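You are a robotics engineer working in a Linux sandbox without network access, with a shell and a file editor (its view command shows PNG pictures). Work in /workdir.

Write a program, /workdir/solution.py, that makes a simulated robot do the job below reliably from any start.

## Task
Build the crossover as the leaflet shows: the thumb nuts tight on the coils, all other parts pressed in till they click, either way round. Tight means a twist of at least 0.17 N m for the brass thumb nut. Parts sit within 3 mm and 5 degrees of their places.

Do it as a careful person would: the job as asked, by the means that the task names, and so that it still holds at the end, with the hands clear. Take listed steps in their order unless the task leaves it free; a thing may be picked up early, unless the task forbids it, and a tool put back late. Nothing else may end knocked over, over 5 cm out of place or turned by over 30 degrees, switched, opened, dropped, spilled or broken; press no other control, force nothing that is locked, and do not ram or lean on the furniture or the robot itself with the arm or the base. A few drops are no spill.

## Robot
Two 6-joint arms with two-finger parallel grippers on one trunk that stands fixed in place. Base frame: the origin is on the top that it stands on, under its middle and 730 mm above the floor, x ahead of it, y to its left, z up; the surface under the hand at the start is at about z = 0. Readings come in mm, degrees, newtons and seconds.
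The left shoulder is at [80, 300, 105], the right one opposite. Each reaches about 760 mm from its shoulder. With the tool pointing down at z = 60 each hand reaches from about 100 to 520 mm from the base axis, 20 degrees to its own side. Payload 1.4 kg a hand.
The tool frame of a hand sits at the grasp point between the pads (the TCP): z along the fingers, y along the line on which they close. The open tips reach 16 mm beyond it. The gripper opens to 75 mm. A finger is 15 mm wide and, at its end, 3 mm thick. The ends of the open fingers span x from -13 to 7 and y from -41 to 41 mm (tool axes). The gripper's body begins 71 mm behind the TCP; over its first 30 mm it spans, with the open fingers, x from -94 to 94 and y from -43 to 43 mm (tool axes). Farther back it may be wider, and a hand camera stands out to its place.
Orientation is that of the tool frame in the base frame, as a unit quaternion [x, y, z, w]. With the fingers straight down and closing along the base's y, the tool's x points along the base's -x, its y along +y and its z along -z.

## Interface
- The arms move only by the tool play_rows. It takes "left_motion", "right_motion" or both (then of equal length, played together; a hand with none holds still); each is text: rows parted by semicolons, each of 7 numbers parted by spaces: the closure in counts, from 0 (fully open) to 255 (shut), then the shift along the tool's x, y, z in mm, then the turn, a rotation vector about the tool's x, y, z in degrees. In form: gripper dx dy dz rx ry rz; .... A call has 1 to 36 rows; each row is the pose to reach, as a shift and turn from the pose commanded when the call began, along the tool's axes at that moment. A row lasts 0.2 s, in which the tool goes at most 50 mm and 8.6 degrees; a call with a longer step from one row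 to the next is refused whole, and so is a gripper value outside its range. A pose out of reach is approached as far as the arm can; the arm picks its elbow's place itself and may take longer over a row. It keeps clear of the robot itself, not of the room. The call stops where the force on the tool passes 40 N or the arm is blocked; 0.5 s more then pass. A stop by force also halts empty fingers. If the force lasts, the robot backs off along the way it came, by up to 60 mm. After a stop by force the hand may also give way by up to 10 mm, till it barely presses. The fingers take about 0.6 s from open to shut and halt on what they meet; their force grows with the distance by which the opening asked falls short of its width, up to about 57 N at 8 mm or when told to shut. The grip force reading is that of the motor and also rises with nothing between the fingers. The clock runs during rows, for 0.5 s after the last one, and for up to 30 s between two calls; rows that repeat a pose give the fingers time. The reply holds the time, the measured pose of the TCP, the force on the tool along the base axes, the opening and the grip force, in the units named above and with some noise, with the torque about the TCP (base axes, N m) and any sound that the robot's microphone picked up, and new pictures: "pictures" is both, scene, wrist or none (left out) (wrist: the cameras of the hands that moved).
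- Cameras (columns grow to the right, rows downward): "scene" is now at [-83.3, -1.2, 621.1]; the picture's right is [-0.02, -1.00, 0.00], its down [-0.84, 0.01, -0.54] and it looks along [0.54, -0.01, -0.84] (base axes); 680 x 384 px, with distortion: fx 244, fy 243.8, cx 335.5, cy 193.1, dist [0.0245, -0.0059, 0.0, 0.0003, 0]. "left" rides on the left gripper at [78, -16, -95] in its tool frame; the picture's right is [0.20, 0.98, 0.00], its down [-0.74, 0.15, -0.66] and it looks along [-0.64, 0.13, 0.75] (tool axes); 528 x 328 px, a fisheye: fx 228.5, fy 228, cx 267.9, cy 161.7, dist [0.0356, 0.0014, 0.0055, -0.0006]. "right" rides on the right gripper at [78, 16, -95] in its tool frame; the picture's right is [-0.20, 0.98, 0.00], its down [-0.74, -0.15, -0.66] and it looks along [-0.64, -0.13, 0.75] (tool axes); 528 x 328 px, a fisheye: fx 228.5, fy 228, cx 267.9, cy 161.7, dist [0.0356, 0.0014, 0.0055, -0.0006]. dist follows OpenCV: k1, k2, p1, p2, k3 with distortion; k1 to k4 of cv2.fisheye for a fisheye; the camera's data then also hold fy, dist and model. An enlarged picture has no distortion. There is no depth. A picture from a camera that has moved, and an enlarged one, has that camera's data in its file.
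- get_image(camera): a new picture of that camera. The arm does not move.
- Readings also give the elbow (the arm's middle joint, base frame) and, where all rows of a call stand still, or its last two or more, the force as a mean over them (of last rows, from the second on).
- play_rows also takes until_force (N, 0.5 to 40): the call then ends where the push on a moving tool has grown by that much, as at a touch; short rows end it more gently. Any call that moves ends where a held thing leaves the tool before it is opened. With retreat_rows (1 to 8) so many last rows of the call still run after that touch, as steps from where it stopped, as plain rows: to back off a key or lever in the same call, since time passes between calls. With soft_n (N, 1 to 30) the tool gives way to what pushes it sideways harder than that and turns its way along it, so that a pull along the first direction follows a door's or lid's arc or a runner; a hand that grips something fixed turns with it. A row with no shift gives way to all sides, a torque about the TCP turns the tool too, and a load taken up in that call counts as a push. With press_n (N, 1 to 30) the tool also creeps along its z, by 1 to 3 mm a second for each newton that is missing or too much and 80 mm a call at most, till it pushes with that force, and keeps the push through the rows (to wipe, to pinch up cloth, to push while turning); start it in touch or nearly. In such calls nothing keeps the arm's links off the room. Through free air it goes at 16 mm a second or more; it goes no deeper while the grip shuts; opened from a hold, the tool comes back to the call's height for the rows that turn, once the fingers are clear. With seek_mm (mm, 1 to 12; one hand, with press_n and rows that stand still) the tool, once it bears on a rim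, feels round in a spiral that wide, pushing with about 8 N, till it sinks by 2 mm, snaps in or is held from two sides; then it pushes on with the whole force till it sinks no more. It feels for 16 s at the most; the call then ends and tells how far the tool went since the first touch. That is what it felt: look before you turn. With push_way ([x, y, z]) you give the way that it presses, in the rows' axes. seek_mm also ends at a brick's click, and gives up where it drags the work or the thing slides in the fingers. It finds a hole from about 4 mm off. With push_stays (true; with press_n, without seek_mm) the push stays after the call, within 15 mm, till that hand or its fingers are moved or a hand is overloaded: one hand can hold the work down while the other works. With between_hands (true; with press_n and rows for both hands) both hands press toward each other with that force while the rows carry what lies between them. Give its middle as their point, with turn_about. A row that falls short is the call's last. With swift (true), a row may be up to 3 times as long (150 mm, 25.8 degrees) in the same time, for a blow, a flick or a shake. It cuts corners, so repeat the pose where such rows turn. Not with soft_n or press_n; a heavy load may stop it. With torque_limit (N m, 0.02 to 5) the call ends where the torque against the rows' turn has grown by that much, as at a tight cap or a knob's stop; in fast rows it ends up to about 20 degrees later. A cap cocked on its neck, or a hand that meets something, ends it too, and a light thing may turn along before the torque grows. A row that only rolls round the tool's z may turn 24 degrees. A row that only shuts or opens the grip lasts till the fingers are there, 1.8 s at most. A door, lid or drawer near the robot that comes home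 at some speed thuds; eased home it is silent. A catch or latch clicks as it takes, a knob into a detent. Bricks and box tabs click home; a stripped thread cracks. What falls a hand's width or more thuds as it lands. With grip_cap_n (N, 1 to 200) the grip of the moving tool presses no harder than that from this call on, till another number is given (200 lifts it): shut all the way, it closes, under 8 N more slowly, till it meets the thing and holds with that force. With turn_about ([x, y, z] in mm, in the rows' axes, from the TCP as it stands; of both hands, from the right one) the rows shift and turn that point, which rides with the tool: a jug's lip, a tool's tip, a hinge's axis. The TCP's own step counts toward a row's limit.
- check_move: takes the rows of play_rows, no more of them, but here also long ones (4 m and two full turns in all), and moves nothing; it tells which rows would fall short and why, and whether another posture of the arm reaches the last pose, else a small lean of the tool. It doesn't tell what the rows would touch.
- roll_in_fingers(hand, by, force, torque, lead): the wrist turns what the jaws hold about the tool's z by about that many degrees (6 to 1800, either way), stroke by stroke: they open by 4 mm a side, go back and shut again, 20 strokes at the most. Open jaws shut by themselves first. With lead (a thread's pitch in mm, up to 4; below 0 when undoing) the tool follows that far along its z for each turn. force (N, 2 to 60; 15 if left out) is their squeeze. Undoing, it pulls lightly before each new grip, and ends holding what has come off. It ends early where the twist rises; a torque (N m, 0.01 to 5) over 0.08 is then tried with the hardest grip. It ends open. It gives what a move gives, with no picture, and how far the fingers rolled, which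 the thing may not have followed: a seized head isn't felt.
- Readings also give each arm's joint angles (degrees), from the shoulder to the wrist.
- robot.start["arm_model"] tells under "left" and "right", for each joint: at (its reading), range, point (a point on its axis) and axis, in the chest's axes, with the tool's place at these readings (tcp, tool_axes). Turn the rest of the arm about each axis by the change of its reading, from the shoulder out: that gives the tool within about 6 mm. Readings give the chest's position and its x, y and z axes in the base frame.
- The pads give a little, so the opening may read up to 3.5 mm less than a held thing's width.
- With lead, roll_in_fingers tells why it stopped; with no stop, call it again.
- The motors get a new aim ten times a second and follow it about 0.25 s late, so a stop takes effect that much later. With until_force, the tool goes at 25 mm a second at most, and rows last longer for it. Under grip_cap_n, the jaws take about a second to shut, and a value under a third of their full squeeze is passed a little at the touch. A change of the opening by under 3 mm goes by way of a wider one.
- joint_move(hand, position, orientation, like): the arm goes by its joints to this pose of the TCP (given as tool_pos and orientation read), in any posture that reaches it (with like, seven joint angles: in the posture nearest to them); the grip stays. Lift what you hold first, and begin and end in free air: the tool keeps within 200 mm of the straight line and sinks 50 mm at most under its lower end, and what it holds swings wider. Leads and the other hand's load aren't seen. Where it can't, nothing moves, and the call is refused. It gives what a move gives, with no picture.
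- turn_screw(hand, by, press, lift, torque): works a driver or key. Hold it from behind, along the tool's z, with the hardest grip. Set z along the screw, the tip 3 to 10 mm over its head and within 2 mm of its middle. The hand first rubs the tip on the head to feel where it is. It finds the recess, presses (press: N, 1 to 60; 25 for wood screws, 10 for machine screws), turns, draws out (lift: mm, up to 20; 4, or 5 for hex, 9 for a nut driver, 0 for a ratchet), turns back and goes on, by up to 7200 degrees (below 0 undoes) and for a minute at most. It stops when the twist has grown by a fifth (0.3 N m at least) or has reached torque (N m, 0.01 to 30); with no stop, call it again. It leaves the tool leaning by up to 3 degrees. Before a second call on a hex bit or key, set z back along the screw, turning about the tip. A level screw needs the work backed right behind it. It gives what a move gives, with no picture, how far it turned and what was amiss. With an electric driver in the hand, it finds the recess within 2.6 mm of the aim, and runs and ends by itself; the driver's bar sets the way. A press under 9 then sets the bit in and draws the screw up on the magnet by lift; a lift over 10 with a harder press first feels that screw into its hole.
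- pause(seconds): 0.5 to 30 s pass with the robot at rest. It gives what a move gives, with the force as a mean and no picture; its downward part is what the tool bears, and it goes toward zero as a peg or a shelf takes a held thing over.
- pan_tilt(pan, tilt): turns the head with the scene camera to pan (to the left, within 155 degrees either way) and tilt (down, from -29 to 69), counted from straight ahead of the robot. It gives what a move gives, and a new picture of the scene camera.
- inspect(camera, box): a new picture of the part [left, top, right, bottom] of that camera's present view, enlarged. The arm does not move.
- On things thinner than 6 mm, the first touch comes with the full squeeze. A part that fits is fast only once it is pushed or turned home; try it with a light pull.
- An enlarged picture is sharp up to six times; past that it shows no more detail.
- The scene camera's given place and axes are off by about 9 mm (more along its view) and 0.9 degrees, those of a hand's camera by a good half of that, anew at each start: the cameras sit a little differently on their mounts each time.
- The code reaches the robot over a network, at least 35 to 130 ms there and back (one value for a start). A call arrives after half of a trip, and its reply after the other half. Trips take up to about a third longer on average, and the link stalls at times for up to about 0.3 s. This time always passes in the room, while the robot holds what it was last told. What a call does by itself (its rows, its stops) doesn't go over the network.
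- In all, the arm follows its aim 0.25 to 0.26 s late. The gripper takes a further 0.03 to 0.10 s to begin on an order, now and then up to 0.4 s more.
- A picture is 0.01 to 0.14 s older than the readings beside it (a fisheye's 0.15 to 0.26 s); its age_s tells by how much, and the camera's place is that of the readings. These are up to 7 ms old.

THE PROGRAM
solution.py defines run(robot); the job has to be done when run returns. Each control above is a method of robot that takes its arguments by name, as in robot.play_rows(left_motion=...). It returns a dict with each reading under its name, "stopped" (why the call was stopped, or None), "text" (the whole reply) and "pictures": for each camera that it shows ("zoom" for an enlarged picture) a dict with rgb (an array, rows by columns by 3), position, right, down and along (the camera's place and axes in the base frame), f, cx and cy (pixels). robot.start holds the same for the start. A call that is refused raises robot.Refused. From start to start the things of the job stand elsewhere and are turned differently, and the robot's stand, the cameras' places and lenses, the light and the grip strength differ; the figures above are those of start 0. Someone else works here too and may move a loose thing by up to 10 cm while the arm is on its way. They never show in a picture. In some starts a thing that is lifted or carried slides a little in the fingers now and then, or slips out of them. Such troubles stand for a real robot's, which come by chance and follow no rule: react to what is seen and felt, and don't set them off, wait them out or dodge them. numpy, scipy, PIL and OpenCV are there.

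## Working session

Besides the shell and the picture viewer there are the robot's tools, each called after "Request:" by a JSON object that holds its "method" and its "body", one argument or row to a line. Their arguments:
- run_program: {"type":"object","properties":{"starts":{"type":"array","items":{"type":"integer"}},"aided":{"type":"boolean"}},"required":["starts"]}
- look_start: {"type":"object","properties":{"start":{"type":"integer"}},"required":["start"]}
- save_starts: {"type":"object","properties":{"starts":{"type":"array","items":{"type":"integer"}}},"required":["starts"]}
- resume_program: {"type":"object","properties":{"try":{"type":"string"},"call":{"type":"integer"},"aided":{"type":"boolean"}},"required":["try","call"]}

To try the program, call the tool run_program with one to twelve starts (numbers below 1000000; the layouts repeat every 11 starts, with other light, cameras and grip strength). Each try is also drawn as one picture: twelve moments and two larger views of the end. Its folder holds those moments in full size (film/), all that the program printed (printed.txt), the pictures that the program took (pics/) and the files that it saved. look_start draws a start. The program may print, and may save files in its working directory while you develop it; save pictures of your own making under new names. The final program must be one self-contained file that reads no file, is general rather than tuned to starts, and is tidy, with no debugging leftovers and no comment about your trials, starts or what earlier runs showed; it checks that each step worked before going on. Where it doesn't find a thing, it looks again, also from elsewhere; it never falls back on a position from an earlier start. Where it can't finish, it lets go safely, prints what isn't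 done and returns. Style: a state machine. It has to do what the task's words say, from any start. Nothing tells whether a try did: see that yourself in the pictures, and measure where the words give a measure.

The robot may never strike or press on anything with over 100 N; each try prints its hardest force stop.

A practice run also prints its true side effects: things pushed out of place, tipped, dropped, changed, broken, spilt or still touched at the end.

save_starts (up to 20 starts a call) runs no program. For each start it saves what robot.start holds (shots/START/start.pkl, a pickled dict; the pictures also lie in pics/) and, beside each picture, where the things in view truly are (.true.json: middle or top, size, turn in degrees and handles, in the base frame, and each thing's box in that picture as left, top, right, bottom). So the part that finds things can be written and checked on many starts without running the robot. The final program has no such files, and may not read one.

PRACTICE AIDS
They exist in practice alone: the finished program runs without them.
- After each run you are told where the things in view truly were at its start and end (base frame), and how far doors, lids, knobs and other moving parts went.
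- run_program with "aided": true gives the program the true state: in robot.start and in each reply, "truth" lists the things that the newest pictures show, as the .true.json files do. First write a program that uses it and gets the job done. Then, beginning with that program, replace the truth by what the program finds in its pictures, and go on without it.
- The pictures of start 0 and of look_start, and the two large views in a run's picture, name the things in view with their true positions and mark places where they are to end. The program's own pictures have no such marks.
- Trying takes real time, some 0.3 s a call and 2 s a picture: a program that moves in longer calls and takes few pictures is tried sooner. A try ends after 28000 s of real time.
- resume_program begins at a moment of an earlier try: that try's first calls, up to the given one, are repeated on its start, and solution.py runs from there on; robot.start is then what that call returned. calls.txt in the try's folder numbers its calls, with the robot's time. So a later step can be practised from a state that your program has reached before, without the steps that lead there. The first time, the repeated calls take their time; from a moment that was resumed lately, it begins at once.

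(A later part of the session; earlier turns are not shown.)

```bash
cd /workdir; cut -c1-230 runs/021_start3/log.txt | grep -v "pic "
```

```text
[survey] t=0 real=0 call=0
     mv left err [0.17 0.82 0.76] dq [ 0.14 -0.12  0.09 -0.26  0.52  0.19] F [-0.5, -0.9, -0.4] w 75.0
     mv right err [-0.37 -0.59  1.2 ] dq [-0.07 -0.14 -0.05 -0.1   0.05 -0.24] F [-0.5, 0.4, -1.5] w 75.3
  overview 0.87 [-7.61 -0.76  7.09 -0.23 -0.49  0.69]
  leaflet 0.92 [202.47  46.92 -22.76   0.    -0.03  -3.26]
  found 15 of 2 [('large coil', [147.0, 335.0, 4.0]), ('medium coil', [-148.0, 301.0, 2.0]), ('yellow capacitor', [-122.0, -13.0, 10.0]), ('blue capacitor', [145.0, -173.0, 8.0]), ('small coil', [99.0, 262.0, -1.0]), ('red capacit
[calibrate] t=8 real=51 call=12
  travel left share 0 spare 24.6
     mv left err [-0.32  0.31 -0.82] dq [-0.38  0.34 -0.18  0.29 -0.73 -0.39] F [-0.7, 0.8, -0.1] w 75.0
  register 0.84 2209 [ 4.71 -0.22  8.01 -2.34 -0.49  1.74]
  fingers 0.69 [  0.45  -5.41 123.51  33.76  27.28 -75.14]
  calib [0.01 0.   0.01 0.01 0.01 0.01]
  travel left share 0 spare 19.9
     mv left err [-2.89  0.83  1.23] dq [ 0.37 -0.8   0.53  0.02 -0.08  0.41] F [-0.6, -0.1, -0.1] w 75.0
  register 0.91 3417 [-3.9   1.13 -5.74  0.77  1.64 -0.42]
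  fingers 0.43 [  1.    -4.09 120.3   33.24  28.07 -74.91]
  calib [0.05 0.06 0.02 0.05 0.05 0.07]
  travel left share 0 spare 17.5
     mv left err [0.92 0.15 0.07] dq [ 0.09  0.26 -0.17 -0.06  0.28  0.12] F [-0.8, 1.3, -0.8] w 75.0
  register 0.76 1100 [ 0.75 -0.61  5.04 -0.51  0.1  -0.3 ]
  fingers 0.71 [  0.43  -5.52 123.82  33.75  27.45 -75.21]
  calib [0.1  0.11 0.27 0.13 0.09 0.  ]
  travel left share 0 spare 25.4
     mv left err [ 2.42  1.27 -0.52] dq [-0.19  0.68 -0.89  0.43  0.15 -0.56] F [-1.6, 0.2, -0.9] w 75.0
  register 0.94 2676 [-0.19 -1.03  1.38 -0.   -0.28  0.07]
  fingers 0.6 [  0.66  -5.   122.85  33.66  27.12 -75.04]
  calib [0.17 0.13 0.37 0.12 0.13 0.02]
  travel left share 0 spare 46.6
     mv left err [ 0.38 -1.6   1.8 ] dq [ 0.35 -0.27 -0.04 -0.28  0.05  0.56] F [2.1, 0.5, 0.4] w 75.0
  register 0.89 2875 [-0.09  0.82 -2.24 -0.09  0.32  0.07]
  fingers 0.55 [  0.8   -4.51 121.95  33.63  27.08 -74.94]
  calib [0.59 0.25 1.11 0.14 0.16 0.03]
  travel left share 0 spare 32.8
     mv left err [-1.87  1.98 -2.68] dq [-0.14 -0.11  0.56  0.02 -0.19 -0.05] F [1.0, 0.0, 0.1] w 75.0
  register 0.83 2174 [-0.86  2.53 -2.5   0.8   0.35  0.03]
  fingers 0.68 [  0.27  -4.22 121.52  33.11  27.32 -75.64]
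  calib [0.7  0.39 1.1  0.19 0.18 0.1 ]
  travel left share 0 spare 6.9
     mv left err [ 0.03  2.26 -1.67] dq [-0.28 -0.41  1.03 -0.57 -0.11 -0.06] F [-1.9, 1.2, -1.4] w 75.0
  register 0.83 2446 [ 1.41  1.38  0.3   0.92 -0.35 -0.03]
  fingers 0.65 [  0.4   -5.41 123.66  33.69  27.44 -75.17]
  calib [0.9  0.46 1.03 0.23 0.51 0.1 ]
  values left [ 73.79 -15.7  -97.52 -33.68 -27.3   75.16] 
 [[-0.86 -0.11 -0.92 -1.46 -2.1   0.79]
 [-0.    0.71  0.75  0.57  0.12 -0.05]
 [-0.   -0.   -0.02  0.07  0.22 -0.05]
 [-0.1  -0.09 -0.   -0.02 -0.01 -0.03]
 [-3.38  5.65 -0.12  0.24 -0.49  0.55]
 [-0.5   0.05  0.15 -0.23 -0.95 -0.03]]
  travel left share 0 spare 50.6
     mv left err [0.89 1.46 3.04] dq [ 0.43  0.42 -0.68  0.06  1.03 -0.16] F [0.2, 1.3, 2.5] w 75.0
  travel right share 0 spare 24.7
     mv right err [-1.55  0.27 -0.08] dq [ 0.13  0.26 -0.32  0.5  -0.14  0.25] F [-1.4, -0.9, -0.9] w 75.3
  register 0.69 1185 [ 4.97  0.06 -0.57 -0.11 -1.52 -0.74]
  fingers 0.68 [  2.14   2.91 125.4   28.84  35.64 -97.03]
  calib [0.   0.01 0.01 0.01 0.01 0.  ]
  travel right share 0 spare 14.4
     mv right err [ 0.12 -0.68 -3.38] dq [-0.02  0.08  0.75 -0.85  0.1  -0.04] F [0.4, 2.8, -0.3] w 75.3
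  register 0.93 2989 [-4.39 -0.32 -6.55 -0.17  1.61  1.13]
  fingers 0.64 [  2.03   2.14 125.93  29.1   36.01 -97.08]
  calib [0.03 0.02 0.07 0.08 0.04 0.1 ]
  travel right share 0 spare 14.1
     mv right err [ 0.46 -0.58  2.63] dq [ 0.01 -0.09 -0.52  0.61  0.29  0.09] F [2.7, 2.5, 0.7] w 75.3
  register 0.63 479 [-1.03  3.58  2.18  0.25  0.36  0.28]
  fingers 0.76 [  2.28   2.89 125.38  28.5   35.52 -96.87]
  calib [0.29 0.16 0.13 0.14 0.1  0.11]
  travel right share 0 spare 26.4
     mv right err [-1.38  0.06 -1.24] dq [ 0.12 -0.48  0.78 -0.7  -0.37 -0.33] F [0.3, 2.5, -0.5] w 75.3
  register 0.83 2354 [-0.39 -0.35 -2.06 -0.16  0.35  0.07]
  fingers 0.6 [  2.15   2.25 125.85  29.    36.02 -96.79]
  calib [0.34 0.25 0.38 0.19 0.13 0.11]
  travel right share 0.08 spare 3.2
     mv right err [ 0.72 -1.51  0.62] dq [-0.14 -0.13  0.    0.29  0.11  0.38] F [-0.1, 0.6, -0.3] w 75.3
  register 0.85 2811 [ 1.51 -0.76  2.33 -0.16 -0.6  -0.11]
  fingers 0.67 [  2.23   2.38 126.18  28.59  35.92 -96.99]
  calib [0.31 0.27 0.47 0.13 0.15 0.09]
  travel right share 0 spare 22.3
     mv right err [2.13 0.66 0.7 ] dq [ 0.01  0.39 -0.69  0.32  0.24 -0.1 ] F [0.2, -0.6, -0.6] w 75.3
  register 0.92 3082 [-0.81  0.42 -0.25  0.35  0.27  0.09]
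  fingers 0.66 [  2.12   1.71 127.04  29.26  36.1  -96.93]
  calib [0.34 0.37 0.48 0.11 0.25 0.1 ]
  travel right share 0 spare 60.8
     mv right err [-2.19  0.08 -1.73] dq [ 0.12 -0.11  0.65 -0.22 -0.24  0.02] F [-1.3, -1.0, -0.9] w 75.3
  register 0.9 2447 [-0.23  0.65  2.51 -0.07 -0.17  0.05]
  fingers 0.6 [  2.39   1.08 128.05  29.52  36.2  -96.55]
  calib [0.6  0.3  0.64 0.08 0.22 0.07]
  values right [ 82.28  15.29 -94.16 -29.   -36.01  96.93] 
 [[ 0.49 -0.63  0.89 -0.64  0.44  1.24]
 [-0.    0.52 -0.83  0.05  0.35 -0.01]
 [-0.   -0.02  0.02  0.16  0.13 -0.02]
 [-0.09  0.04  0.04 -0.1  -0.06 -0.03]
 [ 4.86  0.63 -2.96 -0.22 -0.49  0.43]
 [-1.05 -0.13  0.22  0.3  -0.59  0.05]]
[choose] t=95 real=188 call=42
  plan resistor [-102.85 -364.54   -3.75    1.01   -1.61  102.92] ('right', 12, 27.0, array([-102.91, -365.  ,   12.24,    1.01,   -1.61,  102.92]), 'cost', np.float64(1.5), True, array([-40. , -72. ,   8.5,   0. ,   0. ,   0. ]))
  plan resistor [  16.35 -266.58   -3.75    0.1     0.01  152.78] ('right', 12, 27.0, array([  16.36, -266.58,   12.25,   -0.01,    0.07,  -27.22]), 'cost', np.float64(1.5), True, array([-40. , -72. ,   8.5,   0. ,   0. ,   0. ]))
[look] t=95 real=189 call=42
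  travel right share 0 spare 18.5
     mv right err [ 2.34 -1.15  0.58] dq [-0.26  0.04 -0.25 -0.19  0.04 -0.01] F [1.8, 1.1, 0.1] w 27.1
  seen 0.96 0.88 [-1.1   0.76  0.99] tilt 0.4
  plan resistor [  15.24 -265.82   -2.76    0.54    0.05  152.35] ('right', 12, 27.0, array([  15.35, -265.84,   13.24,   -0.04,    0.4 ,  -27.65]), 'cost', np.float64(1.6), True, array([-40. , -72. ,   8.5,   0. ,   0. ,   0. ]))
[grasp] t=100 real=195 call=44
     mv right err [-0.78  1.21  1.15] dq [ 0.26  0.05 -0.32  0.46  0.06  0.01] F [-0.4, -0.4, 0.6] w 27.1
     mv right err [-0.25 -0.07 -0.58] dq [-0.08  0.15 -0.03  0.07 -0.17 -0.13] F [-1.7, -0.4, 0.1] w 27.1
     mv right err [ 0.32 -0.56 -0.4 ] dq [ 0.   -0.03  0.1  -0.16  0.22  0.02] F [-0.3, 0.2, 0.3] w 27.1
     mv right err [-0.02 -0.34  0.4 ] dq [-0.17 -0.13  0.11 -0.06 -0.23  0.01] F [-1.0, -0.8, 0.2] w 27.1
     mv right err [-0.02  0.07  0.4 ] dq [-0.05 -0.06  0.01  0.02 -0.12  0.02] F [-0.3, 0.7, 0.6] w 11.0
  held 0.79 [-0.92 -0.46 -0.92  0.64  0.12  0.61]
     mv right err [ 0.85 -1.06 -1.49] dq [-0.07  0.21  0.03 -0.21  0.24 -0.22] F [0.3, 0.2, 0.4] w 11.0
[carry] t=107 real=207 call=51
  carry 0.09496243911812917
  travel right share 0 spare 2.0
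     mv right err [-2.93 -0.23  3.03] dq [ 0.19 -0.75  0.51  0.09 -0.18  0.01] F [-1.2, -1.4, -0.5] w 11.0
[align] t=109 real=211 call=52
  register 0.9 2946 [-1.01  0.1   0.79  0.12  0.25  0.08]
  held 0.7 [-0.62  0.04 -0.78 -0.37  0.38 -0.43]
  offset 2.28 height 22.9
     mv right err [ 1.07  0.54 -0.46] dq [-0.09  0.44 -0.57  0.28 -0.08  0.07] F [0.1, 0.4, 1.5] w 11.0
     mv right err [ 0.71  0.57 -1.15] dq [ 0.03  0.17 -0.03 -0.23  0.07 -0.07] F [0.3, -0.2, 0.1] w 11.0
     mv right err [-1.34 -1.22 -0.53] dq [-0.06  0.18 -0.08  0.53 -0.11  0.3 ] F [-0.6, -0.5, -0.1] w 11.0
     mv right err [ 1.51  0.66 -0.45] dq [ 0.01 -0.12  0.2  -0.58  0.22 -0.07] F [-1.9, -1.7, -0.9] w 11.0
  register 0.85 2736 [ 1.31  0.61 -0.17  0.01 -0.29 -0.04]
  held 0.69 [-0.33  0.   -0.45  0.59  0.44 -0.52]
  offset 3.65 height 8.0
     mv right err [0.17 0.38 0.67] dq [ 0.03  0.06 -0.25  0.15 -0.   -0.12] F [-0.5, -0.2, -0.3] w 11.0
     mv right err [-0.16  0.34  0.63] dq [ 0.03  0.06 -0.23  0.23 -0.01  0.2 ] F [0.0, 0.2, -0.1] w 11.0
     mv right err [ 0.48  0.3  -0.74] dq [-0.02  0.05  0.07 -0.27 -0.1  -0.42] F [-0.1, 0.1, 0.6] w 11.0
     mv right err [-0.86 -0.71 -0.62] dq [0.05 0.01 0.14 0.13 0.12 0.19] F [0.0, -0.3, -0.6] w 11.0
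  register 0.85 2572 [-0.05 -0.87 -0.08 -0.07  0.1  -0.12]
  held 0.75 [ 0.39  0.03  0.55 -0.5  -0.5   0.54]
  offset 2.11 height 8.8
     mv right err [1.14 1.29 0.18] dq [-0.09 -0.08  0.06 -0.43 -0.23  0.15] F [-1.5, -1.4, -0.6] w 11.0
     mv right err [-1.35 -1.37  0.35] dq [-0.01 -0.07  0.09  0.35 -0.04 -0.21] F [-1.2, -0.2, -0.6] w 11.0
     mv right err [1.29 0.66 0.28] dq [-0.06  0.14 -0.31 -0.    0.02  0.08] F [0.1, -1.0, 0.0] w 11.0
     mv right err [-1.43 -1.23 -2.52] dq [ 0.04 -0.03  0.66 -0.29  0.04 -0.08] F [-0.4, 2.0, -0.3] w 11.0
  register 0.83 2530 [ 0.72  0.01 -0.23  0.05 -0.14  0.03]
  held 0.74 [-0.06 -0.   -0.07 -0.14  0.   -0.01]
  offset 1.52 height 6.1
     mv right err [0.66 0.33 0.88] dq [-0.05  0.01 -0.23  0.1  -0.01  0.16] F [-0.8, -0.6, 0.6] w 11.0
     mv right err [-0.59  0.55 -0.18] dq [ 0.21 -0.07  0.11 -0.11  0.23  0.12] F [0.6, 1.5, 0.2] w 11.0
     mv right err [-0.06  0.29 -0.11] dq [ 0.08  0.01 -0.02 -0.04  0.09 -0.03] F [-0.5, -0.1, 0.0] w 11.0
     mv right err [-0.55 -0.93  0.24] dq [-0.14 -0.01  0.02  0.26 -0.21  0.06] F [-0.4, -0.9, -0.7] w 11.0
  register 0.84 2650 [ 0.09  0.49  0.44  0.17  0.05 -0.09]
  held 0.69 [-0.16  0.01 -0.2   0.04  0.2  -0.15]
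  offset 0.09 height 9.4
[insert] t=127 real=260 call=73
     mv right err [0.96 0.8  1.98] dq [ 0.03 -0.01 -0.48  0.24  0.11  0.01] F [0.9, 0.5, 1.7] w 11.0
  entered -3.0 offset 1.53 False
[press] t=129 real=265 call=74
    ! {'heard': 'snap'}
     mv right err [ 2.13 -0.42 -2.73] dq [-0.1   0.35  0.   -0.38  0.37 -0.04] F [1.8, 0.8, 13.6] w 11.0
  pressed 14 -2.7 offset 2.01 True
     mv right err [ 0.91  0.41 -0.81] dq [-0.06 -0.03  0.21 -0.45 -0.04 -0.02] F [-1.1, 0.1, -2.3] w 11.0
  eased -0.8 offset 0.63
[release] t=131 real=273 call=76
  register 0.83 2518 [-0.2  -0.02 -0.16 -0.08  0.06  0.08]
  held 0.6 [ 0.15 -0.05  0.11  0.98  0.02 -0.68]
  SEATED resistor [-0.24 -0.24 -0.8   0.92  0.05 -0.64] world [ 0.24  0.24 -0.8 ]
     mv right err [ 1.01  0.51 -0.81] dq [-0.06  0.    0.15 -0.43 -0.04 -0.02] F [-0.2, 0.1, 0.2] w 18.0
     mv right err [ 0.49 -0.15  0.99] dq [-0.07 -0.31  0.23 -0.25 -0.01  0.04] F [0.2, 0.0, -0.2] w 18.0
[done] t=134 real=284 call=79
[choose] t=134 real=284 call=79
  plan terminal block [-136.83 -193.11   -1.55   -0.66   -0.38   99.11] ('left', 36, 51.0, array([-143.04, -194.05,   13.17,   34.32,    2.4 , -167.54]), 'cost', np.float64(4.6), True, array([  0., 139.,  10.,   0.,   0.,   0.]))
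  plan terminal block [-148.88  -75.72   -0.87    1.9     0.23    5.37] ('left', 16, 31.0, array([-148.79,  -76.24,   15.12,   -0.35,    2.9 , -174.6 ]), 'cost', np.float64(1.1), True, array([  0., 139.,  10.,   0.,   0.,   0.]))
[look] t=134 real=284 call=79
  travel right share 0 spare 2.0
     mv right err [-1.35 -0.18  3.57] dq [ 0.64  0.02 -0.71  0.33  0.88  0.02] F [-0.5, 2.2, 2.1] w 18.0
  travel left share 0 spare 20.5
     mv left err [-2.61  0.87  0.93] dq [ 0.01 -0.33  0.1   0.26 -0.75  0.3 ] F [0.3, 0.9, 0.5] w 31.7
  seen 0.96 0.99 [-0.75 -1.75 -0.03] tilt 0.3
  plan terminal block [-149.63  -77.47   -0.9    -0.16    0.21    5.08] ('left', 16, 31.0, array([-149.57,  -77.42,   15.1 ,   -0.32,   -0.24, -174.92]), 'cost', np.float64(1.2), True, array([  0., 139.,  10.,   0.,   0.,   0.]))
[grasp] t=144 real=299 call=83
     mv left err [ 2.13 -0.56 -1.04] dq [-0.3   0.6  -0.55  0.24 -0.   -0.  ] F [0.1, -1.3, 0.1] w 31.7
     mv left err [-0.18 -0.1  -0.89] dq [-0.04  0.2  -0.09  0.1  -0.14 -0.17] F [1.2, -0.9, -0.6] w 31.7
     mv left err [-0.9  -0.44  1.78] dq [ 0.27 -0.4   0.16 -0.08  0.22 -0.04] F [0.2, 0.5, -0.4] w 31.7
     mv left err [ 0.54  0.7  -0.5 ] dq [-0.31  0.24 -0.29  0.37 -0.4   0.1 ] F [0.1, 0.6, 0.6] w 31.7
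     mv left err [ 0.59 -0.61 -0.69] dq [ 0.1   0.04  0.18 -0.41  0.34 -0.08] F [0.4, -1.8, 0.4] w 31.7
     mv left err [-0.27  0.64 -0.28] dq [-0.08 -0.14  0.22 -0.13 -0.2   0.13] F [0.0, -1.0, -1.1] w 31.7
     mv left err [ 0.14  0.74 -0.18] dq [-0.15 -0.14  0.2  -0.11 -0.2   0.06] F [1.1, 0.5, 0.1] w 15.1
  held 0.84 [-2.34 -0.84 -3.38 -0.26  1.   -0.77]
     mv left err [ 0.02  0.52 -0.01] dq [ 0.08 -0.2   0.3  -0.15  0.26 -0.31] F [0.4, 0.8, -0.7] w 15.0
[carry] t=154 real=316 call=92
  carry 0.003106213591662547
  travel left share 0.08 spare 2.0
     mv left err [-1.68  0.17 -0.34] dq [-0.19  0.03  0.15  0.24 -0.46  0.07] F [-0.6, 0.5, -1.1] w 15.0
[align] t=160 real=326 call=93
  register 0.91 1627 [-0.25 -1.21 -0.02  0.11 -0.06  0.09]
  held 0.75 [ 2.51  1.02  3.67  0.83 -1.3   0.84]
  offset 5.72 height 23.7
     mv left err [ 2.06 -0.42  1.08] dq [ 0.06  0.1  -0.47  0.03  0.13 -0.22] F [0.2, 0.0, 0.3] w 15.0
     mv left err [-1.01  1.08 -1.99] dq [-0.09  0.01  0.49 -0.29  0.12  0.11] F [1.9, -0.3, 0.3] w 15.0
     mv left err [ 1.38 -1.16  1.89] dq [ 0.02  0.09 -0.6   0.31 -0.23 -0.02] F [2.9, -2.6, 0.0] w 15.0
     mv left err [-0.25  0.14 -0.55] dq [ 0.1  -0.18  0.34 -0.32  0.24  0.07] F [-0.4, 0.1, 0.3] w 15.0
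  register 0.9 1505 [ 0.45 -0.28  0.93 -0.11 -0.36 -0.03]
  held 0.76 [0.42 0.2  0.75 0.44 0.4  0.17]
  offset 0.06 height 10.0
[insert] t=165 real=339 call=99
    ! {'heard': 'snap'}
     mv left err [-0.08 -1.11  0.73] dq [ 0.17 -0.18  0.04 -0.07 -0.02  0.08] F [-1.3, 1.3, 1.7] w 15.0
  entered -4.3 offset 0.87 True
[press] t=167 real=345 call=100
     mv left err [0.47 0.09 1.45] dq [-0.1  -0.21 -0.08  0.05 -0.12 -0.01] F [-1.0, 0.7, 2.5] w 15.0
  eased 1.4 offset 0.66
[release] t=168 real=348 call=101
  register 0.9 1407 [-0.74  0.02 -0.52  0.16  0.32  0.01]
  held 0.71 [ 1.34  0.28  1.51  0.22 -1.06  0.19]
  SEATED terminal block [ 1.7   0.79  2.44  0.24 -1.18  0.19] world [-1.7  -0.79  2.44]
     mv left err [1.   0.82 0.74] dq [-0.26 -0.02 -0.17  0.05 -0.14 -0.05] F [-0.8, -0.4, 0.4] w 22.2
     mv left err [-0.68 -0.34  1.43] dq [ 0.1  -0.12 -0.16  0.33  0.03 -0.01] F [-0.8, -0.1, -0.4] w 22.2
[done] t=171 real=357 call=104
[choose] t=171 real=357 call=104
[verify] t=171 real=357 call=104
[stop] t=171 real=357 call=104
     mv left err [-0.5  -1.06  2.23] dq [ 0.23 -0.16 -0.31  0.41  0.06  0.  ] F [-1.7, 0.1, -1.2] w 29.8
     mv left err [0.84 0.08 0.17] dq [-0.05  0.3  -0.43  0.24 -0.02 -0.09] F [-0.6, 0.2, -0.9] w 29.8
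  travel left share 0 spare 35.6
     mv left err [-1.09  0.81  0.99] dq [-0.02 -0.65  0.44 -0.5   0.34  0.3 ] F [0.3, -1.3, 0.0] w 29.8
END t=176 real=363 call=108
```

```bash
cd /workdir; cut -c1-200 runs/021_start0/log.txt | grep -v " mv \|travel"
```

```text
[survey] t=0 real=0 call=0
  overview 0.88 [ 0.51 -0.82 -3.71  0.49  0.14  0.44]
  leaflet 0.77 [205.08 -58.45 -22.74   0.    -0.04  -2.21]
  found 15 of 2 [('medium coil', [-148.0, 156.0, 2.0]), ('yellow capacitor', [122.0, -163.0, 10.0]), ('blue capacitor', [202.0, -328.0, -3.0]), ('small coil', [-161.0, 242.0, -0.0]), ('red capacitor',
[calibrate] t=8 real=54 call=12
  register 0.81 1698 [-11.73  10.9   14.56  -1.07  -3.18   3.52]
     pic 1 calib
  fingers 0.66 [ -2.96  -3.48 129.58  33.42  27.01 -75.04]
  calib [0.   0.02 0.09 0.01 0.43 0.01]
  register 0.9 1831 [-6.52 -2.25  1.39 -0.64  2.15 -1.24]
     pic 2 calib
  fingers 0.48 [ -2.91  -4.12 129.98  33.54  26.97 -75.36]
  calib [0.12 0.11 0.12 0.11 0.12 0.07]
  register 0.75 925 [-1.34  0.08  0.91 -0.24  0.68 -0.3 ]
     pic 3 calib
  fingers 0.53 [ -2.73  -3.43 129.33  33.47  26.9  -74.95]
  calib [0.09 0.07 0.39 0.18 0.16 0.08]
  register 0.86 3125 [ 1.08  0.51 -1.11  0.46 -0.31 -0.15]
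     pic 4 calib
  fingers 0.48 [ -2.99  -4.35 130.68  33.67  27.46 -75.13]
  calib [0.22 0.09 0.41 0.16 0.17 0.07]
  register 0.88 2689 [ 2.13  1.6   0.27  0.17 -0.24  0.22]
     pic 5 calib
  fingers 0.61 [ -3.03  -3.5  129.59  33.4   26.93 -75.24]
  calib [0.15 0.13 0.32 0.16 0.19 0.06]
  register 0.89 2924 [-2.54 -3.22  0.32 -0.43  0.03 -0.34]
     pic 6 calib
  fingers 0.53 [ -2.74  -3.52 129.53  33.49  27.25 -74.94]
  calib [0.72 0.42 0.81 0.19 0.19 0.09]
  register 0.79 2174 [ 2.01  2.09  0.64  0.67 -0.4   0.38]
     pic 7 calib
  fingers 0.58 [ -2.96  -3.58 129.71  33.33  27.34 -75.16]
  calib [0.59 0.6  0.8  0.17 0.36 0.22]
  values left [  79.15  -13.58 -101.81  -33.42  -27.01   75.04] 
 [[  0.75  -0.33  -0.26  -2.76   0.71   3.29]
 [  0.     0.84   0.29   0.78  -0.53  -0.04]
 [ -0.    -0.01  -0.01   0.17   0.42  -0.05]
 [  0.01  -0.1   -0.03   0.    -0.04  -0.07]
 [-21.06  10.01   1.64  -0.01  -0.69   0.8 ]
 [ -0.4   -0.07  -1.35  -0.37  -1.3   -0.06]]
  register 0.64 811 [-10.61   1.03   7.46  -2.67  -2.13   1.74]
     pic 8 calib
  fingers 0.48 [  0.56  -2.1  127.57  28.65  35.11 -97.19]
  calib [0.01 0.03 0.02 0.02 0.01 0.  ]
  register 0.91 2782 [-2.17 -0.31 -4.24 -0.5   0.76  0.39]
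     pic 9 calib
  fingers 0.45 [  0.8   -3.71 130.32  29.12  35.35 -97.07]
  calib [0.05 0.02 0.1  0.05 0.02 0.04]
  register 0.52 45 [2.94 0.68 2.01 0.41 0.07 0.22]
     pic 10 calib
  register 0.54 162 [ 0.81 -1.88  0.44  0.21 -0.3   0.05]
     pic 11 calib
  register 0.82 1878 [ 6.81 -1.25  0.88  0.3  -0.32 -0.04]
     pic 12 calib
  fingers 0.42 [  0.3   -2.07 126.61  29.28  34.7  -96.96]
  calib [0.84 0.64 0.43 0.14 0.18 0.03]
  register 0.8 1747 [-3.94  1.78 -2.84 -0.28 -0.21  0.12]
     pic 13 calib
  fingers 0.46 [  0.44  -1.66 126.08  29.45  34.54 -96.82]
  calib [0.95 0.47 0.64 0.22 0.14 0.07]
  register 0.86 2743 [-1.39  1.51 -0.32  0.11  0.55  0.47]
     pic 14 calib
  fingers 0.39 [ -0.06  -1.69 125.22  29.77  34.93 -97.24]
  calib [1.05 0.45 0.64 0.19 0.19 0.05]
  register 0.75 1397 [ 0.04 -0.4   0.95  0.16 -0.26 -0.1 ]
     pic 15 calib
  fingers 0.43 [  0.94  -2.09 127.82  28.6   34.57 -96.72]
  calib [1.2  0.53 0.45 0.17 0.19 0.08]
  register 0.79 1781 [ 0.28  2.64  1.58  0.56 -0.36  0.02]
     pic 16 calib
  fingers 0.33 [  0.37  -0.98 125.82  30.13  36.02 -98.82]
  calib [1.1  0.32 0.45 0.17 0.18 0.12]
  values right [ 79.17  15.83 -94.15 -29.37 -36.26  96.79] 
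 [[ 0.98  0.1  -0.97  1.01  2.5  -1.26]
 [ 0.    0.27  0.83 -0.1   1.33 -0.  ]
 [ 0.    0.   -0.02  0.32  0.11 -0.  ]
 [-0.12 -0.04  0.02  0.06 -0.06 -0.02]
 [-8.59  8.66  1.79  0.08 -0.27  0.  ]
 [ 1.05  0.39 -5.93  0.38 -0.17 -0.08]]
TROUBLE the right hand's camera does not show the board
[recover] t=107 real=208 call=46
[stop] t=107 real=208 call=46
END t=116 real=218 call=50
```

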